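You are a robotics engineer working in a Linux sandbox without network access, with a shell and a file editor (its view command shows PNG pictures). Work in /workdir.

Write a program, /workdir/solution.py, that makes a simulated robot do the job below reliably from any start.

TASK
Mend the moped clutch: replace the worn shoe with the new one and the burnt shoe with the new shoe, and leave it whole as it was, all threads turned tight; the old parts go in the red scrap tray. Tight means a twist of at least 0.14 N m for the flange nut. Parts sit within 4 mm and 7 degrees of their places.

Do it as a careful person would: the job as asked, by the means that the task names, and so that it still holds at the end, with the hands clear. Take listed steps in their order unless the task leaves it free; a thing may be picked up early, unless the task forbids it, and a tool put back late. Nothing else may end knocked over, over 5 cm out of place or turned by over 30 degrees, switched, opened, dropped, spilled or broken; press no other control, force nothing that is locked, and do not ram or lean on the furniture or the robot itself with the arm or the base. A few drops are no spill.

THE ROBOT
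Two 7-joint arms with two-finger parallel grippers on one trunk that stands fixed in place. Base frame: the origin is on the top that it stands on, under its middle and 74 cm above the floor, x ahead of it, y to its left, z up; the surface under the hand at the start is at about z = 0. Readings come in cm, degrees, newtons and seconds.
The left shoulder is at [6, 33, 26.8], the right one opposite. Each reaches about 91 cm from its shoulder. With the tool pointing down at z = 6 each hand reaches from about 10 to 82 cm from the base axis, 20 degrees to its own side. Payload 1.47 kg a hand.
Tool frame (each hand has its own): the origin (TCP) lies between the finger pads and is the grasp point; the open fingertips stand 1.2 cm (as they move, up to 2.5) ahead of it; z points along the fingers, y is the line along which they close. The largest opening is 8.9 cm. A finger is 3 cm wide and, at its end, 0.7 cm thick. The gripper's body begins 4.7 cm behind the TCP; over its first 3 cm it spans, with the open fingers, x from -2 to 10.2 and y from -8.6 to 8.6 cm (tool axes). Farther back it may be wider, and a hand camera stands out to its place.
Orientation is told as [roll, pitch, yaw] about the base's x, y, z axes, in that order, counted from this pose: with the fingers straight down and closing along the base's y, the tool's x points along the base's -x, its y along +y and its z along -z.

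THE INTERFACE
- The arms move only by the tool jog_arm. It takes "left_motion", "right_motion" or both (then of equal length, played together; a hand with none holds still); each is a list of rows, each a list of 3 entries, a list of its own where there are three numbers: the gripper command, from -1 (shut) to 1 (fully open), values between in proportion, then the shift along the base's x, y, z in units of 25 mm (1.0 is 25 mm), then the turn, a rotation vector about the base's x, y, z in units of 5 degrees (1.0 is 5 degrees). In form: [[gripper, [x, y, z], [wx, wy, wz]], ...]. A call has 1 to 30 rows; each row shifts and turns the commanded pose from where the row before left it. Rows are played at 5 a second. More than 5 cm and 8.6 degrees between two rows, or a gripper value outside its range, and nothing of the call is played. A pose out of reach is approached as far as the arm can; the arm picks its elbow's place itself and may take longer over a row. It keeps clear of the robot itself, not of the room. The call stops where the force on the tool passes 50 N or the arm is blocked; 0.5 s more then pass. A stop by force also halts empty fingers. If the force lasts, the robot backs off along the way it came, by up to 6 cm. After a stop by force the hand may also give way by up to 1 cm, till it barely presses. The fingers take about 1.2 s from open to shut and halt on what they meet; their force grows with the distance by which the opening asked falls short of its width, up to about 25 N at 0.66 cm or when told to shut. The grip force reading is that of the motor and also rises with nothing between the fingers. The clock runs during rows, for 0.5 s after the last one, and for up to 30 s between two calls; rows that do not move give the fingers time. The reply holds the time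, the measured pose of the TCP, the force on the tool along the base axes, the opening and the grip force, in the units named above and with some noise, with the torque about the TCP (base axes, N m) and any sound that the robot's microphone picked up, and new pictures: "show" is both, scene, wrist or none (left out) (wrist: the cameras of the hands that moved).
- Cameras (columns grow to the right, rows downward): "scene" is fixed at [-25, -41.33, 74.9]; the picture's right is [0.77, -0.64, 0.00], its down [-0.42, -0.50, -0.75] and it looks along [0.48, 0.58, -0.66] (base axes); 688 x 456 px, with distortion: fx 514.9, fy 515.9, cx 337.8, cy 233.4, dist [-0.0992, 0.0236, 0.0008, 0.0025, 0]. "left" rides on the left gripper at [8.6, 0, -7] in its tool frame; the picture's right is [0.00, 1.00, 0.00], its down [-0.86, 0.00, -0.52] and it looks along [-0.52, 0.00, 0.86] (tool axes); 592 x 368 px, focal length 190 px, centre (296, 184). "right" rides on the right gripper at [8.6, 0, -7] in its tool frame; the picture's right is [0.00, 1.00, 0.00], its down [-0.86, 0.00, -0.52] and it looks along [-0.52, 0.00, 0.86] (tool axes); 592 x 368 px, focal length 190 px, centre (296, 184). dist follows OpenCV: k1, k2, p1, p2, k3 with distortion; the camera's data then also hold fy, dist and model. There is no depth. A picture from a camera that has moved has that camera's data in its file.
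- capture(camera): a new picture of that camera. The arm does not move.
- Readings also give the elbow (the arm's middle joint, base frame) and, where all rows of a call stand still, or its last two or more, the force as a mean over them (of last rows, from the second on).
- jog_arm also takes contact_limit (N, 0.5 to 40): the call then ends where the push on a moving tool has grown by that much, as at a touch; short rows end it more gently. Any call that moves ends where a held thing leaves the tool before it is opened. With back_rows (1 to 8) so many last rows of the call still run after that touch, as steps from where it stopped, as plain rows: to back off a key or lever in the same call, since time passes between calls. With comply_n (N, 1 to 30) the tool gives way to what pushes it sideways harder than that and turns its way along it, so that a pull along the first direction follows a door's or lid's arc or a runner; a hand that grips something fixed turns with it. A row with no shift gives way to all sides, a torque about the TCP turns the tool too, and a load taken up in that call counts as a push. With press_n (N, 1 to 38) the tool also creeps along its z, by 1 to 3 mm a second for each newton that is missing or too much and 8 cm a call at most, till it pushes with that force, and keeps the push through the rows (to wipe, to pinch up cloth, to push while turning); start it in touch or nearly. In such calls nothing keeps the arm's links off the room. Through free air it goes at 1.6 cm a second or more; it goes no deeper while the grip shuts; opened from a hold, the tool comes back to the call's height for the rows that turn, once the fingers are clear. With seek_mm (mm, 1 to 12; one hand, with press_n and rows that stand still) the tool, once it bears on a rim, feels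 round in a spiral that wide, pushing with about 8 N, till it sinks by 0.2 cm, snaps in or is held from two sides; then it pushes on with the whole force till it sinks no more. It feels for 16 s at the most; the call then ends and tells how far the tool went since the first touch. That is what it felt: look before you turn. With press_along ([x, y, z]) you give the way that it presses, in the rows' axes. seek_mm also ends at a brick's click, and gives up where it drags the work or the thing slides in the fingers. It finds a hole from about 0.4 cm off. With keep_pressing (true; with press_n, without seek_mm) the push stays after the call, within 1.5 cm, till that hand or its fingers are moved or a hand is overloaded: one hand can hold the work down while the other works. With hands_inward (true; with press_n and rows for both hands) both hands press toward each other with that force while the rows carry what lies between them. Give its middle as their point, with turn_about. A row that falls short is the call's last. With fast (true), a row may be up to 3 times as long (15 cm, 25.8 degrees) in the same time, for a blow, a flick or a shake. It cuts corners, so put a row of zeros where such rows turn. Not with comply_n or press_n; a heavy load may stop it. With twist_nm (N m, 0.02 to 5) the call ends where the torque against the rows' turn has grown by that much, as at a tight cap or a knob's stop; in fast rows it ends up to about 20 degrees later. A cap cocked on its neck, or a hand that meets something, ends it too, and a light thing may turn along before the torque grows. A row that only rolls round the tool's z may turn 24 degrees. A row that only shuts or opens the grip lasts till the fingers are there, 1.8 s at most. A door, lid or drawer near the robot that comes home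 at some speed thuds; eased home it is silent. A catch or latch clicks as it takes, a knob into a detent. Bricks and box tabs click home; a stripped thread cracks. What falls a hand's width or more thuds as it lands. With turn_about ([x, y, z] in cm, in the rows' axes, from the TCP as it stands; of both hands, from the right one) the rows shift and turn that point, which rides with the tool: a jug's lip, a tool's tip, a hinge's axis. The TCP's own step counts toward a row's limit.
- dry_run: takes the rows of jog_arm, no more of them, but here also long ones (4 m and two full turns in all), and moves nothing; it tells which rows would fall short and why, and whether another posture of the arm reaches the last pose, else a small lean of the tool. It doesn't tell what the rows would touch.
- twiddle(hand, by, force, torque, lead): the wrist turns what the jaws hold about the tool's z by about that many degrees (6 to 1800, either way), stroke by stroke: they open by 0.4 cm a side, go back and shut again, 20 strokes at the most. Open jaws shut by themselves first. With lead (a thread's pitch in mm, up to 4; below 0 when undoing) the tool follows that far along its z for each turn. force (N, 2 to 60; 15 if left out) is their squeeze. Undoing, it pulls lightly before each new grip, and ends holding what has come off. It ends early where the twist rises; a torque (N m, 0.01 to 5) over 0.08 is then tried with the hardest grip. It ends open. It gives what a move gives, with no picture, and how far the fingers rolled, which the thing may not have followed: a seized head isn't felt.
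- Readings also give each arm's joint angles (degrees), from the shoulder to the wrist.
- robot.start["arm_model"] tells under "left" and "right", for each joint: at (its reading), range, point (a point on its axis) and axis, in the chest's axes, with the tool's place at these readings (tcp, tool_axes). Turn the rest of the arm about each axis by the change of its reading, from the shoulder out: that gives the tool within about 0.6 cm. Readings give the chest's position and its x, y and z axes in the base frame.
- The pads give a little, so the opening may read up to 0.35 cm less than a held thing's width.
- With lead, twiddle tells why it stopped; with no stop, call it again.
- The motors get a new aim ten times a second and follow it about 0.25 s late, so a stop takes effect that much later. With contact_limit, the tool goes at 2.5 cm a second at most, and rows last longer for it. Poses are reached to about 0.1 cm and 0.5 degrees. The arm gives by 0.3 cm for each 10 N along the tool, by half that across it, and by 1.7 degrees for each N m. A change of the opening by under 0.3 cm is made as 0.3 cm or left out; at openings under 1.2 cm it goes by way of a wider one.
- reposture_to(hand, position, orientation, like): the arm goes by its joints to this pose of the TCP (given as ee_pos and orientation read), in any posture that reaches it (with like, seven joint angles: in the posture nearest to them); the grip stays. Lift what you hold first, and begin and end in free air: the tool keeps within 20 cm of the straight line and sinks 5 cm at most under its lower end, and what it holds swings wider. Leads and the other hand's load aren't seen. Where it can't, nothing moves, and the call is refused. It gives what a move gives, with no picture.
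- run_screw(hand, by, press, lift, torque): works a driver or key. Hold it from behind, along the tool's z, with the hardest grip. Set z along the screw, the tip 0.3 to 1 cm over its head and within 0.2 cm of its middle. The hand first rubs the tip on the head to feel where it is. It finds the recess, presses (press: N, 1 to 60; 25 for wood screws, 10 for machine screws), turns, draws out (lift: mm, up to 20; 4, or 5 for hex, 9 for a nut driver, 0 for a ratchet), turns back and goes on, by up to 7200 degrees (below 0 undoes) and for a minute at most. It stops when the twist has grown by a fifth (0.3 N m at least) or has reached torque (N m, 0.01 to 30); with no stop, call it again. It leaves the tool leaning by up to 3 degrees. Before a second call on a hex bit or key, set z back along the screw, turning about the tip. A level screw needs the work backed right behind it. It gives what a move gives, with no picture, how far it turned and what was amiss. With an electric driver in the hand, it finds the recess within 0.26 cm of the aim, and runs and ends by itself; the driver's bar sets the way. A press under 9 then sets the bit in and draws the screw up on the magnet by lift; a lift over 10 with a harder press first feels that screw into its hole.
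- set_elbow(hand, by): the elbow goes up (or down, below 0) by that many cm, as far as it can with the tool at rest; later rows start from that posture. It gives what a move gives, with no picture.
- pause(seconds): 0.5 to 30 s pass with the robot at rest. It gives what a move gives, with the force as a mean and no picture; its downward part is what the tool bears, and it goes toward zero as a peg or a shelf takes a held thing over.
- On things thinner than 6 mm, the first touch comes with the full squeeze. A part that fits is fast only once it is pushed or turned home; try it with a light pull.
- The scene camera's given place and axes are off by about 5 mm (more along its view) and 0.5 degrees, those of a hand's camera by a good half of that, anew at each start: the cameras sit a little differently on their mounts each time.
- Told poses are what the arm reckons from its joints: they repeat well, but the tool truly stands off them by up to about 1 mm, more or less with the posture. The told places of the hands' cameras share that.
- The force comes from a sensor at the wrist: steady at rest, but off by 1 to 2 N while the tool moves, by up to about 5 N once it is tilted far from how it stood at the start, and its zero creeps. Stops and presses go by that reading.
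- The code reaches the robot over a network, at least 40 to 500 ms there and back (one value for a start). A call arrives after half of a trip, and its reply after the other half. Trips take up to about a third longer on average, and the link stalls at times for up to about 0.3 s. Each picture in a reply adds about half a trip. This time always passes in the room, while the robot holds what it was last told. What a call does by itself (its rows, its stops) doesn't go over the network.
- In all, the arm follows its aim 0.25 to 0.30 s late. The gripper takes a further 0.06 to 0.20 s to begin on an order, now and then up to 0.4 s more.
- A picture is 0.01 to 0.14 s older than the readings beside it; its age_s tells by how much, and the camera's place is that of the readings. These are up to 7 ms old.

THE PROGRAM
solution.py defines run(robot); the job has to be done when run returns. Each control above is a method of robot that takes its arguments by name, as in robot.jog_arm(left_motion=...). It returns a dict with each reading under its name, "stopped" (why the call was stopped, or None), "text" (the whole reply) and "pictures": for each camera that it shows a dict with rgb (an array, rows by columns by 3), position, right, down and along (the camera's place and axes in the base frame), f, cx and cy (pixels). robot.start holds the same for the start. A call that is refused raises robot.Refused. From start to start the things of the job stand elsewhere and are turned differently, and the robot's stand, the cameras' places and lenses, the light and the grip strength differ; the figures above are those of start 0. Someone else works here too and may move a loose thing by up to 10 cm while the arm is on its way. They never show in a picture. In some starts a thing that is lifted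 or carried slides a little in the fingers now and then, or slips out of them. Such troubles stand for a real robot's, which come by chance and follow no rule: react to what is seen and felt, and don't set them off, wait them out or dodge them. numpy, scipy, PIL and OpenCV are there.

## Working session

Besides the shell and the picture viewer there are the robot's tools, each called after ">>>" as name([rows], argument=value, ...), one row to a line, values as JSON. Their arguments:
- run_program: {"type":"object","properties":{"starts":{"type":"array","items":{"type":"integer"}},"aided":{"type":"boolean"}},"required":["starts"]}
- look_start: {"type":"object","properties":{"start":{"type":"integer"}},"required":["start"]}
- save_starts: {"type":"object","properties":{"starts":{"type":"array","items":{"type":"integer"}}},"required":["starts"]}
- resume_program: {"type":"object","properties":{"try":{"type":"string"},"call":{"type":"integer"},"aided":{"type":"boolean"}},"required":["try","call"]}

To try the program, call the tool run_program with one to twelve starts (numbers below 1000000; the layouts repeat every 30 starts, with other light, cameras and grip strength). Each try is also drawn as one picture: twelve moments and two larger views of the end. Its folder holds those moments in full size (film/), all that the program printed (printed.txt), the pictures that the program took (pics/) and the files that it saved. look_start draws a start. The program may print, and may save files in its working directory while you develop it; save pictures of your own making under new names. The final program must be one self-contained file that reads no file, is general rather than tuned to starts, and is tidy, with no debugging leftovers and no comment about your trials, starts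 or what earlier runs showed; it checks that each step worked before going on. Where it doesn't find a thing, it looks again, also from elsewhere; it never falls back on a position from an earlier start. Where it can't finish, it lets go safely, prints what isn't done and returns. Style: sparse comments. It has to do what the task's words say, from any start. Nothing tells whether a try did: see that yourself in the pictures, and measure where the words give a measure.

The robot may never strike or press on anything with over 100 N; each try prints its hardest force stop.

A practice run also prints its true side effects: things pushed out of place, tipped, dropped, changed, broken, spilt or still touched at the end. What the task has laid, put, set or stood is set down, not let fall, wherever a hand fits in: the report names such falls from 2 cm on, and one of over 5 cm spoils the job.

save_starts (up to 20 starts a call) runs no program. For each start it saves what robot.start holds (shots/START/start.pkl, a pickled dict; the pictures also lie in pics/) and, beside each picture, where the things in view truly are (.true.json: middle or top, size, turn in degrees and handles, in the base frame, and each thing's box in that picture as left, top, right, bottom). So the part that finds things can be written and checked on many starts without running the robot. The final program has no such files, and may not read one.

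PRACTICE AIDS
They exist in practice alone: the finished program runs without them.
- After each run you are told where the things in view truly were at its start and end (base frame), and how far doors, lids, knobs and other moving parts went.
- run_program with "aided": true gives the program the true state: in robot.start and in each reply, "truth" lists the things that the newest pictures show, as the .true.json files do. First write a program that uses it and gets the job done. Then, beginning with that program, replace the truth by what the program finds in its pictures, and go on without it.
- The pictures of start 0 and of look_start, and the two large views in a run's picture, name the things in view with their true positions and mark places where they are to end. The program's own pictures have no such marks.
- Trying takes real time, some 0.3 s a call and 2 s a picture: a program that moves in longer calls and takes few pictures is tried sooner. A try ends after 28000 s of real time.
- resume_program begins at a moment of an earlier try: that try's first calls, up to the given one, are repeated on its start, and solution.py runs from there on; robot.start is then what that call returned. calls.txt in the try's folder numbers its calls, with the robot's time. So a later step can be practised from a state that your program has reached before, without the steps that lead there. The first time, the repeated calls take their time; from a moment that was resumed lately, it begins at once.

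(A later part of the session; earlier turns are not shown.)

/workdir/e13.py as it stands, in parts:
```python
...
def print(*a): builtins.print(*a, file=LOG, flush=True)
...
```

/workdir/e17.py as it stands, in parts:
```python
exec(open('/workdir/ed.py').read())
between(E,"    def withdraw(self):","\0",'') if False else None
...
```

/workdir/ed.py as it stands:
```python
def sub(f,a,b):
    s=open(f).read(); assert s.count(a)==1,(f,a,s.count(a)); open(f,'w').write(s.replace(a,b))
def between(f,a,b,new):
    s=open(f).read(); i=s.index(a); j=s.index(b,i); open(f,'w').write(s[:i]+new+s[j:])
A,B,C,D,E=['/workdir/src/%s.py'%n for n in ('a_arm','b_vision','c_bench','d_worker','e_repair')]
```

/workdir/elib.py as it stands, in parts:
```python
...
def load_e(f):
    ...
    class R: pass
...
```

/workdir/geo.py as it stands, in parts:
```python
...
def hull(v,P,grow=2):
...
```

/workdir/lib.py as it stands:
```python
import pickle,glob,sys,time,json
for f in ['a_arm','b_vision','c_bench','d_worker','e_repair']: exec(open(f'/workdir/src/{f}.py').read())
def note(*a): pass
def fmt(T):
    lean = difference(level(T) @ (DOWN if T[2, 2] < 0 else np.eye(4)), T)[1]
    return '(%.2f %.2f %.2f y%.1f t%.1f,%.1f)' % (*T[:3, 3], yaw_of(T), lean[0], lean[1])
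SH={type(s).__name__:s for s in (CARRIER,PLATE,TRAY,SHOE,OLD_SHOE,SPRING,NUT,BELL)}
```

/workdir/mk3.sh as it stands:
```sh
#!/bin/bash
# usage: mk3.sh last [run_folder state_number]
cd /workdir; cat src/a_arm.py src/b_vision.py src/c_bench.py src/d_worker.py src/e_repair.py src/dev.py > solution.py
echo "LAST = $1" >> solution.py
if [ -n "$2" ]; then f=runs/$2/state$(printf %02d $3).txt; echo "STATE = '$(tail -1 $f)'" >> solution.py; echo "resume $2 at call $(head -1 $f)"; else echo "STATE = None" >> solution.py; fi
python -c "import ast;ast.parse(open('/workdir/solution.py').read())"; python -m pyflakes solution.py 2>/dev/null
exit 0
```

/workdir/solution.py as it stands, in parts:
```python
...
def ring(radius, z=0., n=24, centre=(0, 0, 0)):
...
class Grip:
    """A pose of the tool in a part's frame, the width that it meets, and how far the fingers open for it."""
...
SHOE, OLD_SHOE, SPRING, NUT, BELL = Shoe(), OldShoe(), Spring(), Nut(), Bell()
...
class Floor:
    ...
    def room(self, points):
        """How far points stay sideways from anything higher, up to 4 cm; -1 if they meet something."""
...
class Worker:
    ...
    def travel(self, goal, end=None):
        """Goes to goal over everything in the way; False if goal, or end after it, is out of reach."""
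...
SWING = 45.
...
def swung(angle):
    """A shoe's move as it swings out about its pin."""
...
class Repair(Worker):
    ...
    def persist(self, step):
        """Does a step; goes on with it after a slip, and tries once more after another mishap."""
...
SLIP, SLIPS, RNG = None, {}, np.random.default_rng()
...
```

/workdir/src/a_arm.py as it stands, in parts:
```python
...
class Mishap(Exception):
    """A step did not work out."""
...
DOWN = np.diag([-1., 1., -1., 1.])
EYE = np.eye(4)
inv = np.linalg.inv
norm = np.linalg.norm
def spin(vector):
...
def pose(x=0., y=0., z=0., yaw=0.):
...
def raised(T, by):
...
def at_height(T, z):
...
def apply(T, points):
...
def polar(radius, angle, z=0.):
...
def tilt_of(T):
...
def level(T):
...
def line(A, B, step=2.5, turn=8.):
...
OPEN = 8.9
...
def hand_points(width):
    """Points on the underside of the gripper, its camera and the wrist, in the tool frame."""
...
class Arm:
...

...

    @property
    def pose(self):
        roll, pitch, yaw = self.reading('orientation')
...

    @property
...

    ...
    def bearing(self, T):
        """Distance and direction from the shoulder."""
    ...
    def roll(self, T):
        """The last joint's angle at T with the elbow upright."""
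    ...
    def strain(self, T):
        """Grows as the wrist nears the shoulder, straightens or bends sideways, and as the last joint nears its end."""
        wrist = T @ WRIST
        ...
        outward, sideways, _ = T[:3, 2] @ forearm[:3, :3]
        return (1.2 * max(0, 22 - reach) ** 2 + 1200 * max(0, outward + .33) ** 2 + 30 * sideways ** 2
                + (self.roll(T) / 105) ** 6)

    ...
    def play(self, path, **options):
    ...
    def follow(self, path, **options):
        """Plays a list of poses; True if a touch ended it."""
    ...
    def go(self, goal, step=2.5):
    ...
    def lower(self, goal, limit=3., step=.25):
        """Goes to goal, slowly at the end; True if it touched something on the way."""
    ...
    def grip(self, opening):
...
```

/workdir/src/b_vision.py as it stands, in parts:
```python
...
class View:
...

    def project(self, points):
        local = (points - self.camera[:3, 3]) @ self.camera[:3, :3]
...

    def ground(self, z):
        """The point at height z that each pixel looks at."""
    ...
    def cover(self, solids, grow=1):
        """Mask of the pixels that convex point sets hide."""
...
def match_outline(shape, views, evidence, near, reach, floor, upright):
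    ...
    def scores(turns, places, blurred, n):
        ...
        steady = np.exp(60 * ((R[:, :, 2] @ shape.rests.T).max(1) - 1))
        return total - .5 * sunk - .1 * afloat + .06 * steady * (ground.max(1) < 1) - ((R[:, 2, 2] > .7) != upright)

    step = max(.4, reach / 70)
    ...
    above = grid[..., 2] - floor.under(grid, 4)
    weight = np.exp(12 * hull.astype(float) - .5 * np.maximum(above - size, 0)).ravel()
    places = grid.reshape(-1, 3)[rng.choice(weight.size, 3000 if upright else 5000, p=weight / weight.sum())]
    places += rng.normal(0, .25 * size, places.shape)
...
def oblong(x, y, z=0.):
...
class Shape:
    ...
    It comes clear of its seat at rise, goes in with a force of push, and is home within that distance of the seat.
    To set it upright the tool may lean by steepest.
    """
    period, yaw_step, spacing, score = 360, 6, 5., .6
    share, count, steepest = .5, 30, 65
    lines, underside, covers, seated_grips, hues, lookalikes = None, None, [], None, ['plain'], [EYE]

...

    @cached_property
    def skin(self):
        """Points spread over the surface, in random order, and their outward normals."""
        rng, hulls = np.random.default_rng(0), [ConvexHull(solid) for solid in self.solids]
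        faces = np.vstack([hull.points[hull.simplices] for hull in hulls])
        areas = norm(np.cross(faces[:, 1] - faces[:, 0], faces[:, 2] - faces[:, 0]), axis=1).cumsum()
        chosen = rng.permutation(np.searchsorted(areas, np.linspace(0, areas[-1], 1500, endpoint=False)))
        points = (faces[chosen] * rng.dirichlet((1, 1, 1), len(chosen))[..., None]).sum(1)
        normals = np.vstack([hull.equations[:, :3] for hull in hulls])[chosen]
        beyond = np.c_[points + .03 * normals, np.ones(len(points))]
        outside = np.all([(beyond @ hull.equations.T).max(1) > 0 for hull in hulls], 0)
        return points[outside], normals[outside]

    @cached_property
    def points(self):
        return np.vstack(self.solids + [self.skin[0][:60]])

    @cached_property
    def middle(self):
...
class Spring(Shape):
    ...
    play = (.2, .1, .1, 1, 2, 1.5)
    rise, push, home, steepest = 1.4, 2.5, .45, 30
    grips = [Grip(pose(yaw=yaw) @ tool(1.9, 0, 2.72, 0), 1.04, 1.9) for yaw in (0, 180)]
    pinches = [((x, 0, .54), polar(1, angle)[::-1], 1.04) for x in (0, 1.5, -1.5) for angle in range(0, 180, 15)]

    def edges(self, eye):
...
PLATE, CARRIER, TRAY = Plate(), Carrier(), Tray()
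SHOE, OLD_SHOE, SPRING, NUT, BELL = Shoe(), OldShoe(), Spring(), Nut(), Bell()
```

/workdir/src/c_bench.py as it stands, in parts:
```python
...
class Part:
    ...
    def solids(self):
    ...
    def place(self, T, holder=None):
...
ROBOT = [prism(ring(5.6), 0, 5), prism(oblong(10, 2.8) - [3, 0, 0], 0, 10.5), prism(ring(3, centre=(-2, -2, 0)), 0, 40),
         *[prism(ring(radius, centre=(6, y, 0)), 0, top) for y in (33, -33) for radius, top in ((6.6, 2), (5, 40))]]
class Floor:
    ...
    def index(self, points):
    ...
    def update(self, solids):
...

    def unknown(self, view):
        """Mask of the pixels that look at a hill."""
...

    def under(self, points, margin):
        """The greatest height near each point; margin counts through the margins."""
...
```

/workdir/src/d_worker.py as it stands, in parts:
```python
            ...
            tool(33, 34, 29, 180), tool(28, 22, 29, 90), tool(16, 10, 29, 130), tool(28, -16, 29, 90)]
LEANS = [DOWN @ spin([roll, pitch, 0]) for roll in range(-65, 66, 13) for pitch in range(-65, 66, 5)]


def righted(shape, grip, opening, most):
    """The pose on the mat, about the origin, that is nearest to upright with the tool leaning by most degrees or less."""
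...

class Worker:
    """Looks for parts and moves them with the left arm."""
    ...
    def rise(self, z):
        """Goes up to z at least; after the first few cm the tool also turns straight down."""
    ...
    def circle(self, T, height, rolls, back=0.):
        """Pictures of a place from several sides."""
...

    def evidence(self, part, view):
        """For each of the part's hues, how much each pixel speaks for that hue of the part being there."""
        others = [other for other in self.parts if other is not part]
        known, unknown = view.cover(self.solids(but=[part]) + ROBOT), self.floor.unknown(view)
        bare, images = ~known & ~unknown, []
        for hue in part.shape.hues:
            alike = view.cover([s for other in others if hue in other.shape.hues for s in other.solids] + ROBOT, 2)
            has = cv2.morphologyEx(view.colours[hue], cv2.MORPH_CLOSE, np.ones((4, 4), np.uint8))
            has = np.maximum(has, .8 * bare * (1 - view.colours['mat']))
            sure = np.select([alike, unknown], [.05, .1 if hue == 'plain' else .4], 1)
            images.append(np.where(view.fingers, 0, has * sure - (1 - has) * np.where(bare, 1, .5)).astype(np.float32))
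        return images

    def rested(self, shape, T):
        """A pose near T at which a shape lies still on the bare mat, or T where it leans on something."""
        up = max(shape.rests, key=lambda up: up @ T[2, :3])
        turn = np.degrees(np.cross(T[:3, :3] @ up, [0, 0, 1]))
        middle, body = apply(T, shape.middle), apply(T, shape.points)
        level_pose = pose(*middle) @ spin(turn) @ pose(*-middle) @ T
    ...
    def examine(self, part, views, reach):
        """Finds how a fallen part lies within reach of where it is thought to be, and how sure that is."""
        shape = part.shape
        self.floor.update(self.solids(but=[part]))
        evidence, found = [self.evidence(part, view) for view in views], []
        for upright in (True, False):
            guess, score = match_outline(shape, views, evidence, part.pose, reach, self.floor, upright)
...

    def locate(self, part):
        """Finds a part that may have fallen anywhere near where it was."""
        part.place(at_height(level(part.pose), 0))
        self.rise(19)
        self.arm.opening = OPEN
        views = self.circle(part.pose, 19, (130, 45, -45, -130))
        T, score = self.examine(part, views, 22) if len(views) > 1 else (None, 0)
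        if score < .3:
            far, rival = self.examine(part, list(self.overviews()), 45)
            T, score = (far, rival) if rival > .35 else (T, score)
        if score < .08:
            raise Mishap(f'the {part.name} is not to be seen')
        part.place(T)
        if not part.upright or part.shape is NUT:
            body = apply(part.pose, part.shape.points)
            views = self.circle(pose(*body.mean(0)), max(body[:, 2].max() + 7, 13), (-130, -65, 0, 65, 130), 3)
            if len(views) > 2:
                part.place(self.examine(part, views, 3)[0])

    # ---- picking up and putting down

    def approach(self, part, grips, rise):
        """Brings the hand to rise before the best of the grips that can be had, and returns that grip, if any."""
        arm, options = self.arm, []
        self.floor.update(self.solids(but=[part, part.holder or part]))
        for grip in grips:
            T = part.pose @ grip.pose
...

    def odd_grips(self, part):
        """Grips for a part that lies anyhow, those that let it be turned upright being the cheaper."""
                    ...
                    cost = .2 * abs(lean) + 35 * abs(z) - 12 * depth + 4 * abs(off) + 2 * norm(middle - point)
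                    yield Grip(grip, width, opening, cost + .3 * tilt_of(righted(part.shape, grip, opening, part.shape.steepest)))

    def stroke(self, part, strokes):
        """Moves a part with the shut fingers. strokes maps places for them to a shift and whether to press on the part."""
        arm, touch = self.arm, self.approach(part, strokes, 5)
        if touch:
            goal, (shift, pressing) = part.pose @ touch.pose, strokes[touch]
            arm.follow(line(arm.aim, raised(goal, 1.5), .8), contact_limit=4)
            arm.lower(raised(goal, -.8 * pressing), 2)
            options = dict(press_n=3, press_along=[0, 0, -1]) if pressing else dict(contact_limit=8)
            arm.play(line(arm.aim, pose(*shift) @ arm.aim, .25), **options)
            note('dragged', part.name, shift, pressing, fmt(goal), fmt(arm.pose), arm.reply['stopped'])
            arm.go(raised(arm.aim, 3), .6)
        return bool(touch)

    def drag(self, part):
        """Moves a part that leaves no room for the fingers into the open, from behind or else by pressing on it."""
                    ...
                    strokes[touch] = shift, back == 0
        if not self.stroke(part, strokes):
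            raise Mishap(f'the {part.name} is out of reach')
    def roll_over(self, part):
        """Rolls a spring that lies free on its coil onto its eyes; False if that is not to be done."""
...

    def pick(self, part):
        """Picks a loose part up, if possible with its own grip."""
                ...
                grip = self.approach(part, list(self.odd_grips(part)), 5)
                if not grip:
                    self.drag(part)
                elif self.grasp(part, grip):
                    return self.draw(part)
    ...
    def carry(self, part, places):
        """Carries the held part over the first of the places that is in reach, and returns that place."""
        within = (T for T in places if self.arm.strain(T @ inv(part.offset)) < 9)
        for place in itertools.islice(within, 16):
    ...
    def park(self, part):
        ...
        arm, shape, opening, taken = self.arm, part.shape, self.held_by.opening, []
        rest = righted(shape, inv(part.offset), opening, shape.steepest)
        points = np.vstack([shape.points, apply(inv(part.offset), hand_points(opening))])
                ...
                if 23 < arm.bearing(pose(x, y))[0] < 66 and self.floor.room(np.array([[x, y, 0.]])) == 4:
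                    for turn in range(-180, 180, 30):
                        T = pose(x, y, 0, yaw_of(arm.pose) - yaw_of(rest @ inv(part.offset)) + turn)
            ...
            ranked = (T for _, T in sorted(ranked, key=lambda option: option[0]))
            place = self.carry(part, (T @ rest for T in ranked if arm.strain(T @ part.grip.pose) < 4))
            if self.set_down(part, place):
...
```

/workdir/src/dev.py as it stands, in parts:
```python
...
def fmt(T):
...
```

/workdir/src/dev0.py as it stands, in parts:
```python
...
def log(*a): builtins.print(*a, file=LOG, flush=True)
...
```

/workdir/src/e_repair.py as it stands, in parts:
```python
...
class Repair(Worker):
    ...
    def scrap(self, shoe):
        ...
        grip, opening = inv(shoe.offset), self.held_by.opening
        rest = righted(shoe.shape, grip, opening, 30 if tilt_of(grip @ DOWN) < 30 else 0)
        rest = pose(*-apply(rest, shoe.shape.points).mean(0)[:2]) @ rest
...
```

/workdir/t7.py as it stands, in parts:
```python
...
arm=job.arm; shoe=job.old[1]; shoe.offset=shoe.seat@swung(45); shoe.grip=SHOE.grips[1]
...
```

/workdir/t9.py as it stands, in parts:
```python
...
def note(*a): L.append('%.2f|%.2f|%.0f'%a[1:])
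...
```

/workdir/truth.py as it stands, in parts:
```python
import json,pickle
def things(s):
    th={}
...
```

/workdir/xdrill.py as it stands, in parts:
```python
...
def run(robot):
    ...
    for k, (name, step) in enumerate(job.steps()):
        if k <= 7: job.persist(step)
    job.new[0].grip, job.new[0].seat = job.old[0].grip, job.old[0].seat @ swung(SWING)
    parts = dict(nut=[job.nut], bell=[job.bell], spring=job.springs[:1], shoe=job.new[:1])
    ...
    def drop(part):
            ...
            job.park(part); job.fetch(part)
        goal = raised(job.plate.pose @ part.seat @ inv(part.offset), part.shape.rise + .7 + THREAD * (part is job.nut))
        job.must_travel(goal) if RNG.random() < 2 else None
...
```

View /workdir/v/m.png

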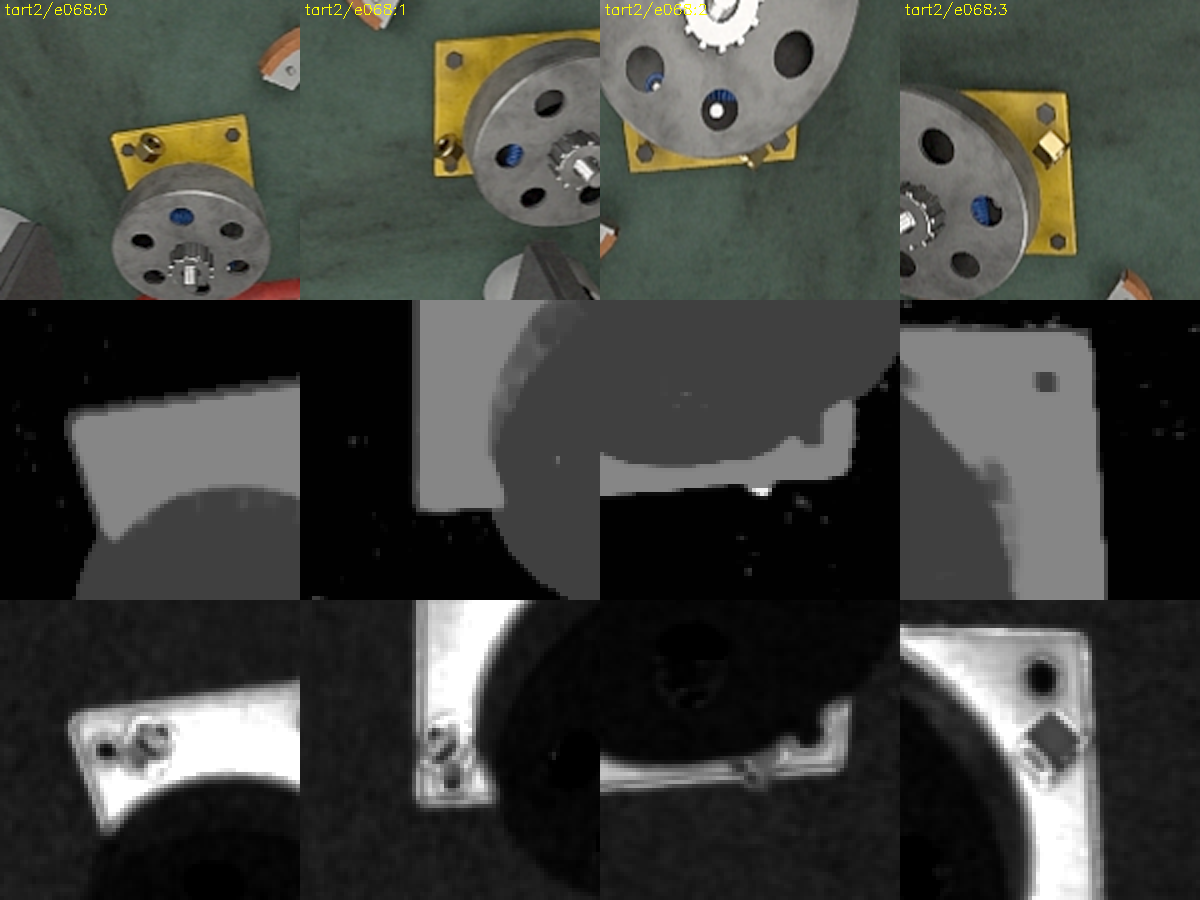

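```bash
cd /workdir && cat > e18.py <<'E'
exec(open('/workdir/ed.py').read())
between(A,"        return (1.2 * max(0, 22 - reach)","    @property\n    def wrist_flipped",'''        return (1.2 * max(0, 22 - reach, reach - 67) ** 2 + 1200 * max(0, outward + .33) ** 2 + 15 * sideways ** 2
                + (self.roll(T) / 105) ** 6)

''')
sub(A,'"""Grows as the wrist nears the shoulder, straightens or bends sideways, and as the last joint nears its end."""','"""Grows as the wrist gets too near or far, straightens or bends sideways, and as the last joint nears its end."""')
sub(B,"    share, count, steepest = .5, 30, 65\n","    share, count, fall = .5, 30, 1.2\n")
sub(B,"    rise, push, home, steepest = 1.4, 2.5, .45, 30\n","    rise, push, home, fall = 1.4, 2.5, .45, .25\n")
sub(B,"    To set it upright the tool may lean by steepest.\n","    When it is being turned upright, it may be let go as high as fall.\n")
sub(B,"    pinches = [((x, 0, .54), polar(1, angle)[::-1], 1.04) for x in (0, 1.5, -1.5) for angle in range(0, 180, 15)]\n",
"""    pinches = ([((x, 0, .54), polar(1, angle)[::-1], 1.04) for x in (0, 1.5, -1.5) for angle in range(0, 180, 15)]
               + [((0, 0, .1), (1, 0, 0), 6.05)])
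""")
sub(B,"""        return total - .5 * sunk - .1 * afloat + .06 * steady * (ground.max(1) < 1) - ((R[:, 2, 2] > .7) != upright)
""","""        ruled_out = ((R[:, 2, 2] > .7) != upright) | (floor.hill(places) > 2)
        return total - .5 * sunk - .1 * afloat + .06 * steady * (ground.max(1) < 1) - ruled_out
""")
sub(B,"""    weight = np.exp(12 * hull.astype(float) - .5 * np.maximum(above - size, 0)).ravel()
""","""    weight = np.exp(12 * (hull - (floor.hill(grid) > 2.)) - .5 * np.maximum(above - size, 0), dtype=float).ravel()
""")
between(C,"    def unknown(self, view):","    def under",'''    def hill(self, points):
        cells = self.index(points)
        return self.hills[cells[..., 0], cells[..., 1]]

    def unknown(self, view):
        """Mask of the pixels that look at a hill."""
        return np.any([self.hill(view.ground(z)) > z for z in (0, 2, 4, 6, 9)], 0)

''')
between(D,"def righted(","class Worker","")
sub(D,"LEANS = [DOWN @ spin([roll, pitch, 0]) for roll in range(-65, 66, 13) for pitch in range(-65, 66, 5)]\n\n\n","LEANS = [DOWN @ spin([roll, pitch, 0]) for roll in range(-52, 53, 13) for pitch in range(-65, 66, 5)]\n\n\n")
between(D,"    def evidence(self, part, view):","    def rested",'''    def evidence(self, part, view):
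        """For each of the part's hues, how much each pixel speaks for that hue of the part being there."""
        others = [other for other in self.parts if other is not part]
        known, unknown = view.cover(self.solids(but=[part]) + ROBOT), self.floor.unknown(view)
        bare, images = ~known & ~unknown, []
        for hue in part.shape.hues:
            alike = view.cover([s for other in others if hue in other.shape.hues for s in other.solids] + ROBOT, 2)
            has = cv2.morphologyEx(view.colours[hue], cv2.MORPH_CLOSE, np.ones((4, 4), np.uint8))
            has = np.maximum(has, .8 * bare * (1 - view.colours['mat']))
            sure = np.select([alike, unknown], [.05, .1 if hue == 'plain' else .4], 1)
            if hue in PLATE.hues:
                plate = view.cover([apply(self.plate.pose, oblong(4.9, 6.7, .8))], 0)
                plate &= ~view.cover([s for other in others if other is not self.plate for s in other.solids])
                has, sure = np.where(plate, has * view.unlike(plate), has), np.where(plate, 1, sure)
            images.append(np.where(view.fingers, 0, has * sure - (1 - has) * np.where(bare, 1, .5)).astype(np.float32))
        return images

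''')
sub(B,"    def project(self, points):",'''    def unlike(self, mask):
        """How far each pixel's colour is from the usual one within a mask, from 0 to 1."""
        shades = np.log(self.rgb + 4)
        usual = np.median(shades[mask & ~self.fingers], 0) if (mask & ~self.fingers).any() else 0
        return cv2.morphologyEx(between(norm(shades - usual, axis=2), .45, 99, .15), cv2.MORPH_CLOSE, np.ones((3, 3), np.uint8))

    def project(self, points):''')
between(D,"    def locate(self, part):","    # ---- picking up",'''    def locate(self, part):
        """Finds a part that may have fallen anywhere: near where it was, on the whole bench, or about the clutch."""
        was, sides, best, sure = at_height(level(part.pose), 0), (130, 45, -45, -130), None, .08
        self.rise(19)
        self.arm.opening = OPEN
        for centre, views, reach, doubt in ((was, lambda: self.circle(was, 19, sides), 22, 0),
                                            (was, self.overviews, 45, .15),
                                            (self.plate.pose, lambda: self.circle(self.plate.pose, 17, sides, 4), 10, 0)):
            part.place(centre)
            views = list(views())
            T, score = self.examine(part, views, reach) if len(views) > 1 else (None, 0)
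            if score - doubt > sure:
                best, sure = T, score - doubt
            if sure > .3:
                break
        if best is not None:
            part.place(best)
            if not part.upright or part.shape is NUT or sure < .3:
                body = apply(best, part.shape.points)
                views = self.circle(pose(*body.mean(0)), max(body[:, 2].max() + 7, 13), (-130, -65, 0, 65, 130), 3)
                best, sure = self.examine(part, views, 3) if len(views) > 2 else (best, sure)
        part.place(best if sure > .08 else was)
        if sure <= .08:
            raise Mishap(f'the {part.name} is not to be seen')

''')
sub(D,"    def odd_grips(self, part):",'''    @cached_property
    def leans(self):
        """The leans of the tool that the arm can take over the mat."""
        places = [pose(*self.arm.shoulder + polar(32, -45)[:2], 4, yaw) for yaw in range(0, 360, 15)]
        return np.array([lean for lean in LEANS if min(self.arm.strain(T @ lean) for T in places) < 11])

    def righted(self, shape, grip, opening, most=66):
        """The pose on the mat, about the origin, that is nearest to upright with the tool leaning by less than most."""
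        poses = self.leans @ inv(grip)
        bottom = (poses[:, 2, :3] @ shape.points.T).min(1) + poses[:, 2, 3]
        gap = np.maximum(bottom - (self.leans[:, 2, :3] @ hand_points(opening).T).min(1), 0)
        lean = np.degrees(np.arccos(np.clip(-self.leans[:, 2, 2], -1, 1)))
        if tilt_of(grip @ DOWN) < min(most, 30) and apply(grip, hand_points(opening))[:, 2].min() > -.2:
            return EYE
        k = np.argmin(np.arccos(np.clip(poses[:, 2, 2], -1, 1)) + .1 * gap + 9 * (gap > shape.fall) + 9 * (lean > most))
        return pose(*-apply(poses[k], shape.points).mean(0)[:2], gap[k] - bottom[k]) @ poses[k]

    def odd_grips(self, part):''')
sub(D,"righted(part.shape, grip, opening, part.shape.steepest)","self.righted(part.shape, grip, opening)")
sub(D,"righted(shape, inv(part.offset), opening, shape.steepest)","self.righted(shape, inv(part.offset), opening)")
sub(E,"rest = righted(shoe.shape, grip, opening, 30 if tilt_of(grip @ DOWN) < 30 else 0)","rest = self.righted(shoe.shape, grip, opening, 30 if tilt_of(grip @ DOWN) < 30 else 1)")
between(D,"    def stroke(self, part, strokes):","    def drag","")
between(D,"        if not self.stroke(part, strokes):","    def pick",'''        arm, touch = self.arm, self.approach(part, strokes, 5)
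        if not touch:
            raise Mishap(f'the {part.name} is out of reach')
        goal, (shift, pressing) = part.pose @ touch.pose, strokes[touch]
        arm.follow(line(arm.aim, raised(goal, 1.5), .8), contact_limit=4)
        arm.lower(raised(goal, -.8 * pressing), 2)
        options = dict(press_n=3, press_along=[0, 0, -1]) if pressing else dict(contact_limit=8)
        arm.play(line(arm.aim, pose(*shift) @ arm.aim, .25), **options)
        note('dragged', part.name, shift, pressing, fmt(goal), fmt(arm.pose), arm.reply['stopped'])
        arm.go(raised(arm.aim, 3), .6)

''')
sub(D,'''            self.floor.update(self.solids(but=[part]))
            if not grip and not self.roll_over(part):
''','''            if not grip:
                self.floor.update(self.solids(but=[part]))
''')
sub(D,"self.arm.strain(T @ inv(part.offset)) < 9)","self.arm.strain(T @ inv(part.offset)) < 12)")
sub(D,"for turn in range(-180, 180, 30):","for turn in range(-180, 180, 30 if rest is EYE else 15):")
sub(D,"if arm.strain(T @ part.grip.pose) < 4))","if rest is not EYE or arm.strain(T @ part.grip.pose) < 4))")
E
python e18.py; cat t7.py; cat > t13.py <<'E'
exec(open('/workdir/elib.py').read())
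job,part,views,d=load_e('runs/035_start4/e109.pkl'); t=time.time(); print(len(job.leans),time.time()-t)
def try_(part,T):
    T=job.rested(part.shape,T); T=raised(T,-apply(T,part.shape.points)[:,2].min()); part.place(T); job.floor.update(job.solids(but=[part])); t=time.time()
    G=[(g.cost+job.arm.strain(T@g.pose),g) for g in job.odd_grips(part)]; G=sorted([g for g in G if job.arm.strain(T@g[1].pose)<50],key=lambda g:g[0])
    if not G: print(part.name,round(tilt_of(T)),'none'); return
    c,g=G[0]; r=job.righted(part.shape,g.pose,g.opening); H=r@g.pose
    ok=sum(job.arm.strain(pose(x,y,0,w)@H)<12 for x in range(10,52,4) for y in range(-36,44,4) for w in range(0,360,15) if 23<job.arm.bearing(pose(x,y))[0]<66)
    print(part.name,'t%.0f'%tilt_of(T),len(G),'cost %.0f w%.1f pick lean %.0f z %.1f-> tilt %.0f lean %.0f gap %.2f places %d %.1fs'%(c,g.width,180-tilt_of(T@g.pose),(T@g.pose)[2,3],tilt_of(r),180-tilt_of(H),apply(r,part.shape.points)[:,2].min(),ok,time.time()-t))
by={p.name:p for p in job.parts}
for yaw in (20,130):
  for n,rolls in (('spring',(93,135,180,-93)),('nut',(102,180)),('new shoe',(90,160,-90)),('bell',(180,))):
    old=by[n].pose
    for a in rolls: try_(by[n],pose(38,-8 if n!='bell' else -2,0,yaw)@spin([a,0,0]))
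    by[n].place(old)
E
python t13.py; python t9.py 035_start2/e068 035_start6/e082
```

```text
exec(open('/workdir/lib.py').read())
from truth import start
import base64,zlib
exec(open('/workdir/src/dev.py').read().replace("open('log.txt', 'w')","sys.stdout"))
class R:
    start=start(27)
    def pause(self,**k): return self.start
job,_=restore(R(),open('runs/028_start27/state08.txt').read().split('\n')[1])
arm=job.arm; shoe=job.old[1]; shoe.offset=shoe.seat@swung(45); shoe.grip=SHOE.grips[1]
T=raised(shoe.pose@shoe.grip.pose,2.7); arm.aim=T
arm.reply=dict(arm.reply); arm.reply.update({'left_ee_pos':T[:3,3],'left_orientation':angles_of(T),'left_width':3,'left_joint angles':[0,0,0,0,0,0,arm.roll(T)]}); arm.opening=0
shoe.holder,shoe.offset=arm,inv(shoe.grip.pose); job.held_by=shoe.grip
job.floor.update(job.solids(but=[arm]))
t=time.time(); r=Route(arm,job.floor,shoe,tool(12,-17,6.6,100)); p=next(r.paths()); print(time.time()-t,len(p))
print(' '.join('(%.0f %.0f %.1f y%.0f)'%(*T[:3,3],yaw_of(T)) for T in p))
print(max(norm(difference(A,B)[0]) for A,B in zip([arm.aim]+p,p)),max(norm(difference(A,B)[1]) for A,B in zip([arm.aim]+p,p)))
for sh,T in ((SHOE,spin([90,0,0])),(SHOE,spin([-90,0,0])),(SHOE,spin([162,0,0])),(NUT,spin([90,0,0])),(NUT,spin([180,0,0])),(SPRING,spin([97,0,0])),(BELL,spin([25,0,0])),(BELL,spin([90,0,0])),(BELL,spin([165,0,0]))):
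    T=pose(30,20,-apply(T,sh.points)[:,2].min())@T; part=Part('x',sh,T); t=time.time(); gs=list(job.odd_grips(part))
    gs=[g for g in gs if apply(T@g.pose,hand_points(g.opening))[:,2].min()>0]
    if gs:
        g=min(gs,key=lambda g:g.cost); rest=righted(sh,g.pose,g.opening,75)
        print(type(sh).__name__,round(tilt_of(T)),len(gs),'%.1fs cost %.0f w%.1f'%(time.time()-t,g.cost,g.width),fmt(T@g.pose),'rest tilt %.0f tool %.0f'%(tilt_of(rest),tilt_of(rest@g.pose@DOWN)))
    else: print(type(sh).__name__,round(tilt_of(T)),'none')
243 0.274874210357666
spring t93 8 cost 12 w1.0 pick lean 3 z 2.6-> tilt 44 lean 66 gap 0.24 places 870 1.3s
spring t135 17 cost 22 w1.0 pick lean 0 z 2.6-> tilt 86 lean 63 gap 0.00 places 793 1.3s
spring t180 15 cost 31 w1.0 pick lean 0 z 2.6-> tilt 115 lean 65 gap 0.00 places 669 1.2s
spring t93 6 cost 11 w1.0 pick lean 3 z 2.6-> tilt 44 lean 66 gap 0.24 places 868 1.3s
nut t102 48 cost 1 w2.0 pick lean 15 z 2.7-> tilt 22 lean 65 gap 0.54 places 940 0.7s
nut t180 169 cost 26 w2.0 pick lean 0 z 2.5-> tilt 115 lean 65 gap 0.37 places 941 1.1s
new shoe t90 213 cost 1 w1.8 pick lean 0 z 6.2-> tilt 38 lean 52 gap 0.00 places 1498 0.7s
new shoe t160 50 cost 24 w2.4 pick lean 15 z 2.8-> tilt 80 lean 65 gap 1.09 places 930 0.6s
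new shoe t90 341 cost 1 w1.8 pick lean 0 z 2.9-> tilt 38 lean 52 gap 0.80 places 1494 1.0s
bell t180 844 cost 30 w0.5 pick lean 45 z 4.9-> tilt 70 lean 65 gap 0.00 places 914 1.7s
spring t90 23 cost 9 w1.0 pick lean 0 z 2.6-> tilt 44 lean 66 gap 0.24 places 870 1.8s
spring t135 23 cost 21 w1.0 pick lean 0 z 2.6-> tilt 86 lean 63 gap -0.00 places 793 1.3s
spring t180 17 cost 30 w1.0 pick lean 0 z 2.6-> tilt 115 lean 65 gap 0.00 places 669 1.4s
spring t90 14 cost 10 w1.0 pick lean 0 z 2.6-> tilt 40 lean 56 gap 0.15 places 1174 1.9s
nut t102 52 cost 3 w2.0 pick lean 0 z 2.8-> tilt 37 lean 65 gap 0.38 places 939 0.6s
nut t180 171 cost 26 w2.0 pick lean 0 z 2.5-> tilt 115 lean 65 gap 0.37 places 937 1.2s
new shoe t90 188 cost 0 w1.8 pick lean 0 z 6.0-> tilt 38 lean 52 gap 0.00 places 1501 0.8s
new shoe t160 64 cost 38 w2.8 pick lean 13 z 3.4-> tilt 108 lean 63 gap 0.03 places 1677 0.6s
new shoe t90 392 cost 1 w2.4 pick lean 15 z 6.5-> tilt 10 lean 65 gap 0.00 places 937 1.1s
bell t180 801 cost 31 w0.5 pick lean 45 z 5.4-> tilt 70 lean 65 gap 0.00 places 906 1.8s
_start2/e068 nut  [17.3  9.3  1.7] y-84 t66 TRUE ([17.3, 9.2, 1.8], -46.0, 94) 9s
_start6/e082 nut  [16.9 15.   0.7] y-88 t180 TRUE None 9s
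```

```bash
cd /workdir && cat > t14.py <<'E'
exec(open('/workdir/t13.py').read().split("by={")[0])
part=[p for p in job.parts if p.name=='spring'][0]
T=job.rested(SPRING,pose(38,-8,0,20)@spin([93,0,0])); T=raised(T,-apply(T,SPRING.points)[:,2].min()); part.place(T); job.floor.update(job.solids(but=[part]))
print(fmt(T),apply(T,[0,0,.1]),apply(T,[0,0,.54]))
for g in job.odd_grips(part):
    r=job.righted(SPRING,g.pose,g.opening); print(g.width,round(g.cost),round(job.arm.strain(T@g.pose)),fmt(T@g.pose),round(tilt_of(r)),round(apply(r,SPRING.points)[:,2].min(),2))
E
python t14.py
```

```text
243 0.2758352756500244
(38.00 -8.00 0.56 y-160.0 t-81.8,-29.8) [38.03415514 -8.09384048  0.54986034] [38.18443776 -8.50673859  0.52683252]
1.04 10 1 (38.22 -8.61 2.62 y20.0 t2.8,1.0) 44 0.24
1.04 12 1 (37.56 -8.85 2.62 y20.0 t2.8,1.0) 40 0.24
1.04 16 1 (38.88 -8.37 2.62 y20.0 t2.8,1.0) 52 0.0
1.04 12 1 (39.63 -8.10 2.62 y20.0 t2.8,1.0) 40 0.15
1.04 18 1 (38.97 -8.34 2.62 y20.0 t2.8,1.0) 52 0.09
1.04 15 1 (40.29 -7.86 2.62 y20.0 t2.8,1.0) 40 0.0
1.04 18 0 (37.47 -8.88 2.62 y-160.0 t2.8,1.0) 52 0.09
1.04 15 1 (37.47 -8.88 2.62 y20.0 t2.8,1.0) 40 0.2
```

```bash
cd /workdir && sed -i "s/^print(len(job.leans).*//; s/t=time.time(); print(len(job.leans),time.time()-t)/job.floor.hills*=0; job.tray.place(pose(0,-50))/" t13.py && python t14.py | head -40
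```

```text
(38.00 -8.00 0.56 y-160.0 t-81.8,-29.8) [38.03415514 -8.09384048  0.54986034] [38.18443776 -8.50673859  0.52683252]
1.04 10 0 (38.22 -8.61 2.62 y-160.0 t2.8,1.0) 44 0.24
1.04 12 0 (38.88 -8.37 2.62 y-160.0 t2.8,1.0) 40 0.24
1.04 16 0 (37.56 -8.85 2.62 y-160.0 t2.8,1.0) 52 0.0
1.04 10 1 (38.22 -8.61 2.62 y20.0 t2.8,1.0) 44 0.24
1.04 12 1 (37.56 -8.85 2.62 y20.0 t2.8,1.0) 40 0.24
1.04 16 1 (38.88 -8.37 2.62 y20.0 t2.8,1.0) 52 0.0
1.04 12 0 (39.63 -8.10 2.62 y-160.0 t2.8,1.0) 40 0.15
1.04 15 0 (40.29 -7.86 2.62 y-160.0 t2.8,1.0) 40 -0.0
1.04 15 0 (38.97 -8.34 2.62 y-160.0 t2.8,1.0) 40 0.2
1.04 12 1 (39.63 -8.10 2.62 y20.0 t2.8,1.0) 40 0.15
1.04 18 1 (38.97 -8.34 2.62 y20.0 t2.8,1.0) 52 0.09
1.04 15 1 (40.29 -7.86 2.62 y20.0 t2.8,1.0) 40 0.0
1.04 12 0 (36.81 -9.12 2.62 y-160.0 t2.8,1.0) 40 0.15
1.04 18 0 (37.47 -8.88 2.62 y-160.0 t2.8,1.0) 52 0.09
1.04 15 0 (36.15 -9.36 2.62 y-160.0 t2.8,1.0) 40 -0.0
1.04 12 1 (36.81 -9.12 2.62 y20.0 t2.8,1.0) 40 0.15
1.04 15 1 (36.15 -9.36 2.62 y20.0 t2.8,1.0) 40 0.0
1.04 15 1 (37.47 -8.88 2.62 y20.0 t2.8,1.0) 40 0.2
6.05 15 14 (38.03 -8.09 2.25 y-70.0 t0.0,0.0) 63 0.21
6.05 20 13 (37.79 -7.44 2.25 y-70.0 t0.0,0.0) 73 0.21
6.05 16 14 (38.27 -8.75 2.25 y-70.0 t0.0,0.0) 58 -0.0
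6.05 19 15 (37.95 -7.87 2.37 y-70.0 t14.1,5.1) 58 0.24
6.05 23 36 (38.12 -8.32 2.37 y-70.0 t-14.1,-5.1) 73 -0.0
6.05 15 0 (38.03 -8.09 2.25 y110.0 t0.0,0.0) 63 0.21
6.05 8 0 (38.27 -8.75 2.25 y110.0 t0.0,0.0) 33 0.25
6.05 20 0 (37.79 -7.44 2.25 y110.0 t0.0,0.0) 73 0.21
6.05 14 24 (38.12 -8.32 2.37 y110.0 t-14.1,-5.1) 43 0.22
6.05 19 0 (37.95 -7.87 2.37 y110.0 t14.1,5.1) 58 0.24
```

```bash
cd /workdir && python - <<'E'
exec(open('/workdir/ed.py').read())
sub(D,"""                    yield Grip(grip, width, opening, cost + .3 * tilt_of(self.righted(part.shape, grip, opening)))
""","""                    tilt = tilt_of(self.righted(part.shape, grip, opening))
                    yield Grip(grip, width, opening, cost + .3 * tilt + 12 * (tilt > 39))
""")
s=open('xdrill.py').read()
s=s.replace("""        goal = raised(job.plate""","""        if RNG.random() < TUMBLE:
            job.floor.update(job.solids(but=[arm]))
            spots = [pose(x, y) for x in range(20, 46, 2) for y in range(-10, 30, 2) if 30 < arm.bearing(pose(x, y))[0] < 50 and job.floor.room(ring(2.5, centre=(x, y, 0))) == 4]
            for _ in range(50):
                goal = spots[RNG.integers(len(spots))] @ pose(z=8.5, yaw=RNG.uniform(0, 360)) @ DOWN @ spin([RNG.choice([-1, 1]) * RNG.uniform(25, 50), RNG.uniform(-20, 20), 0])
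                if arm.strain(goal) < 5 and job.travel(goal): break
            note('===== DRILL tumble', part.name)
            part.place(part.pose); arm.grip(arm.width + 1.2); arm.follow([arm.aim] * 5); return
        goal = raised(job.plate""")
s=s.replace("if k <= 7: job.persist(step)","if k <= UPTO: job.persist(step)").replace("    job.new[0].grip, job.new[0].seat = job.old[0].grip, job.old[0].seat @ swung(SWING)","    job.new[0].grip, job.new[0].seat = job.old[0].grip or SHOE.grips[0], job.old[0].seat @ swung(SWING)")
open('xdrill.py','w').write(s)
E
./mk3.sh 99; cat xdrill.py >> solution.py; echo "DRILL, REAL, TUMBLE, UPTO = ['nut','spring','spring'], 1300, .7, 4" >> solution.py
```

```text
(no output)
```

>>> run_program(starts=[2,4,6,7], aided=true)

```text
start 2: the program ran to its end; ended at 344 s after 111 calls; force stops 0; side effects: none; picture: runs/036_start2/film.png
truly, at the start (base frame, cm): new shoe middle [30.5, 12.8, 1.4], turned -3.0 degrees; new shoe middle [32.7, -0.1, 1.4], turned 47.0 degrees; blue shoe spring middle [19.7, 5.7, 5.9], turned 175.0 degrees; clutch bell middle [19.5, 3.0, 6.1], turned -90.0 degrees; flange nut middle [19.5, 3.0, 9.3], turned -90.0 degrees; worn shoe middle [21.4, 2.8, 4.9], turned -90.0 degrees; burnt shoe middle [17.6, 3.2, 4.9], turned 90.0 degrees; red scrap tray top [20.5, -16.5, 0.4], turned -90.0 degrees; clutch leaflet middle [51.1, 3.1, 13.3], turned -93.0 degrees; red plug cap middle [31.4, 43.8, 3.4], turned -90.0 degrees; red scrap tray middle [20.5, -16.5, 1.3], turned -90.0 degrees; long head nut middle [26.0, 40.6, 2.1], turned -90.0 degrees; long head nut middle [26.0, 45.0, 2.1], turned -90.0 degrees; new spark plug middle [31.4, 51.6, 4.7], turned -90.0 degrees;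 long head nut middle [26.0, 49.4, 2.1], turned -90.0 degrees; wooden peg board middle [23.8, 47.2, 1.2], turned -90.0 degrees
truly, at the end (base frame, cm): new shoe middle [30.5, 12.8, 1.4], turned -3.0 degrees; new shoe middle [32.7, -0.1, 1.4], turned 47.0 degrees; blue shoe spring middle [38.0, -23.8, 0.5], turned 176.0 degrees; blue shoe spring middle [19.2, 0.4, 5.9], turned 175.0 degrees; clutch bell middle [36.0, 29.8, 2.5], turned -90.0 degrees; flange nut middle [28.0, 24.1, 0.7], turned -88.0 degrees; worn shoe middle [21.4, 2.9, 4.9], turned -89.0 degrees; burnt shoe middle [17.5, 3.2, 4.9], turned 90.0 degrees; red scrap tray top [20.5, -16.5, 0.4], turned -90.0 degrees; red scrap tray middle [20.5, -16.5, 1.3], turned -90.0 degrees; clutch leaflet middle [51.1, 3.1, 13.3], turned -93.0 degrees; hollow dowel middle [15.6, 40.6, 1.6], turned -90.0 degrees; long head nut middle [26.0, 40.6, 2.1], turned -90.0 degrees

start 4: the program ran to its end; ended at 334 s after 105 calls; force stops 0; side effects: none; picture: runs/036_start4/film.png
truly, at the start (base frame, cm): new shoe middle [34.9, 8.2, 1.4], turned -37.0 degrees; new shoe middle [16.3, 25.6, 1.4], turned -87.0 degrees; blue shoe spring middle [24.7, 10.7, 5.9], turned 175.0 degrees; blue shoe spring middle [24.3, 5.3, 5.9], turned 175.0 degrees; clutch bell middle [24.5, 8.0, 6.1], turned -90.0 degrees; flange nut middle [24.5, 8.0, 9.3], turned -90.0 degrees; worn shoe middle [26.4, 7.8, 4.9], turned -90.0 degrees; burnt shoe middle [22.5, 8.2, 4.9], turned 90.0 degrees; red scrap tray top [25.5, -11.5, 0.4], turned -90.0 degrees; clutch leaflet middle [55.4, -1.2, 13.3], turned -89.0 degrees; red scrap tray middle [25.5, -11.5, 1.3], turned -90.0 degrees; red plug cap middle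 [36.4, 48.8, 3.4], turned -90.0 degrees; long head nut middle [31.0, 45.6, 2.1], turned -90.0 degrees; thick washer middle [25.8, 45.6, 2.1], turned -90.0 degrees; long head nut middle [31.0, 50.0, 2.1], turned -90.0 degrees; hollow dowel middle [20.6, 45.6, 1.6], turned -90.0 degrees
truly, at the end (base frame, cm): new shoe middle [34.9, 8.2, 1.4], turned -37.0 degrees; new shoe middle [16.3, 25.6, 1.4], turned -87.0 degrees; blue shoe spring middle [12.1, 9.9, 0.5], turned 116.0 degrees; blue shoe spring middle [24.2, 5.4, 5.9], turned 174.0 degrees; clutch bell middle [38.0, 28.0, 2.5], turned -90.0 degrees; flange nut middle [28.0, 22.0, 0.7], turned -89.0 degrees; worn shoe middle [26.4, 7.9, 4.9], turned -89.0 degrees; burnt shoe middle [22.4, 8.3, 4.9], turned 88.0 degrees; red scrap tray top [25.5, -11.5, 0.4], turned -90.0 degrees; red scrap tray middle [25.5, -11.5, 1.3], turned -90.0 degrees; clutch leaflet middle [55.4, -1.2, 13.3], turned -89.0 degrees; thick washer middle [25.8, 45.6, 2.1], turned -90.0 degrees; hollow dowel middle [20.6, 45.6, 1.6], turned -90.0 degrees; long head nut middle [31.0, 45.6, 2.1], turned -90.0 degrees

start 6: the program ran to its end; ended at 1516 s after 985 calls; force stops 0; side effects: none; picture: runs/036_start6/film.png
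truly, at the start (base frame, cm): new shoe middle [20.1, 23.4, 1.4], turned -142.0 degrees; new shoe middle [39.6, 22.6, 1.4], turned -158.0 degrees; blue shoe spring middle [29.7, 10.7, 5.9], turned 175.0 degrees; blue shoe spring middle [29.3, 5.3, 5.9], turned 175.0 degrees; clutch bell middle [29.5, 8.0, 6.1], turned -90.0 degrees; flange nut middle [29.5, 8.0, 9.3], turned -90.0 degrees; worn shoe middle [31.4, 7.8, 4.9], turned -90.0 degrees; burnt shoe middle [27.5, 8.2, 4.9], turned 90.0 degrees; red scrap tray top [30.5, -11.5, 0.4], turned -90.0 degrees; clutch leaflet middle [58.1, 1.8, 13.3], turned -90.0 degrees; red scrap tray middle [30.5, -11.5, 1.3], turned -90.0 degrees; long head nut middle [36.0, 45.6, 2.1], turned -90.0 degrees; thick washer middle [30.8, 45.6, 2.1], turned -90.0 degrees; red plug cap middle [41.4, 48.8, 3.4], turned -90.0 degrees; hollow dowel middle [25.6, 45.6, 1.6], turned -90.0 degrees; long head nut middle [36.0, 50.0, 2.1], turned -90.0 degrees
truly, at the end (base frame, cm): new shoe middle [20.1, 23.4, 1.4], turned -142.0 degrees; new shoe middle [39.6, 22.6, 1.4], turned -158.0 degrees; blue shoe spring middle [18.0, 4.1, 0.5], turned -125.0 degrees; blue shoe spring middle [29.2, 5.4, 5.9], turned 175.0 degrees; clutch bell middle [29.9, 34.0, 2.5], turned -90.0 degrees; flange nut middle [19.3, 11.8, 1.0], turned 75.0 degrees; worn shoe middle [31.4, 7.9, 4.9], turned -90.0 degrees; burnt shoe middle [27.5, 8.2, 4.9], turned 90.0 degrees; red scrap tray top [30.5, -11.5, 0.4], turned -90.0 degrees; red scrap tray middle [30.5, -11.5, 1.3], turned -90.0 degrees; clutch leaflet middle [58.1, 1.8, 13.3], turned -90.0 degrees; hollow dowel middle [25.6, 45.6, 1.6], turned -90.0 degrees; long head nut middle [36.0, 45.6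, 2.1], turned -90.0 degrees

start 7: the program ran to its end; ended at 1646 s after 892 calls; force stops 0; side effects: none; picture: runs/036_start7/film.png
truly, at the start (base frame, cm): new shoe middle [0.4, 20.4, 1.4], turned -164.0 degrees; new shoe middle [22.1, 28.4, 1.4], turned 166.0 degrees; clutch bell middle [14.5, 8.0, 6.1], turned -90.0 degrees; flange nut middle [14.5, 8.0, 9.3], turned -90.0 degrees; worn shoe middle [16.4, 7.8, 4.9], turned -90.0 degrees; burnt shoe middle [12.6, 8.2, 4.9], turned 90.0 degrees; red scrap tray top [15.5, -11.5, 0.4], turned -90.0 degrees; clutch leaflet middle [47.3, 1.8, 13.3], turned -91.0 degrees; red plug cap middle [26.4, 48.8, 3.4], turned -90.0 degrees; new spark plug middle [26.4, 56.6, 4.7], turned -90.0 degrees; engine leaflet middle [46.4, 74.0, 13.3], turned -90.0 degrees; long head nut middle [21.0, 50.0, 2.1], turned -90.0 degrees; long head nut middle [21.0, 54.4, 2.1], turned -90.0 degrees; long head nut middle [21.0, 45.6, 2.1], turned -90.0 degrees; long head nut middle [21.0, 58.8, 2.1], turned -90.0 degrees; wooden peg board middle [18.8, 52.2, 1.2], turned -90.0 degrees
truly, at the end (base frame, cm): new shoe middle [0.4, 20.4, 1.4], turned -164.0 degrees; new shoe middle [22.1, 28.4, 1.4], turned 166.0 degrees; blue shoe spring middle [28.1, 16.0, 0.5], turned 115.0 degrees; blue shoe spring middle [14.3, 5.3, 5.9], turned 175.0 degrees; clutch bell middle [34.0, 34.1, 2.5], turned -90.0 degrees; flange nut middle [30.2, 8.3, 1.0], turned 176.0 degrees; worn shoe middle [16.4, 7.8, 4.9], turned -90.0 degrees; burnt shoe middle [12.6, 8.2, 4.9], turned 90.0 degrees; red scrap tray top [15.6, -12.2, 0.4], turned -91.0 degrees; red scrap tray middle [15.6, -12.2, 1.3], turned -91.0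 degrees; clutch leaflet middle [47.3, 1.8, 13.3], turned -91.0 degrees; hollow dowel middle [10.6, 45.6, 1.6], turned -90.0 degrees; long head nut middle [21.0, 45.6, 2.1], turned -90.0 degrees
```

```bash
cd /workdir; for s in 2 4 6 7; do echo "== $s"; grep "RESULT\|FAILED\|GIVEN\|MISHAP" runs/036_start$s/log.txt | cut -c1-260; done
```

```text
== 2
[91 312] FAILED ValueError('high <= 0') [('persist', 1646), ('drop', 1791), ('numpy.random._generator.Generator.integers', 677), ('numpy.random._bounded_integers._rand_int64', 1334)]
[91 312] RESULT nut ValueError('high <= 0')
[106 335] FAILED ValueError('high <= 0') [('persist', 1646), ('drop', 1791), ('numpy.random._generator.Generator.integers', 677), ('numpy.random._bounded_integers._rand_int64', 1334)]
[106 335] RESULT spring ValueError('high <= 0')
== 4
[89 307] FAILED ValueError('high <= 0') [('persist', 1646), ('drop', 1791), ('numpy.random._generator.Generator.integers', 677), ('numpy.random._bounded_integers._rand_int64', 1334)]
[89 307] RESULT spring ValueError('high <= 0')
[100 325] FAILED ValueError('high <= 0') [('persist', 1646), ('drop', 1791), ('numpy.random._generator.Generator.integers', 677), ('numpy.random._bounded_integers._rand_int64', 1334)]
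[100 325] RESULT nut ValueError('high <= 0')
== 6
[589 990] MISHAP Mishap('the nut could not be picked up')
[980 1501] MISHAP Mishap('the nut could not be picked up')
[980 1501] FAILED Mishap('the nut could not be picked up') [('persist', 1646), ('drop', 1784), ('fetch', 1297), ('pick', 1269)]
[980 1501] RESULT nut Mishap('the nut could not be picked up')
== 7
[205 514] MISHAP FellShort('the arm did not get to its place')
[566 1105] MISHAP Mishap('the nut could not be picked up')
[887 1631] MISHAP Mishap('the nut could not be picked up')
[887 1631] FAILED Mishap('the nut could not be picked up') [('persist', 1646), ('fetch', 1297), ('pick', 1269)]
[887 1631] RESULT nut Mishap('the nut could not be picked up')
```

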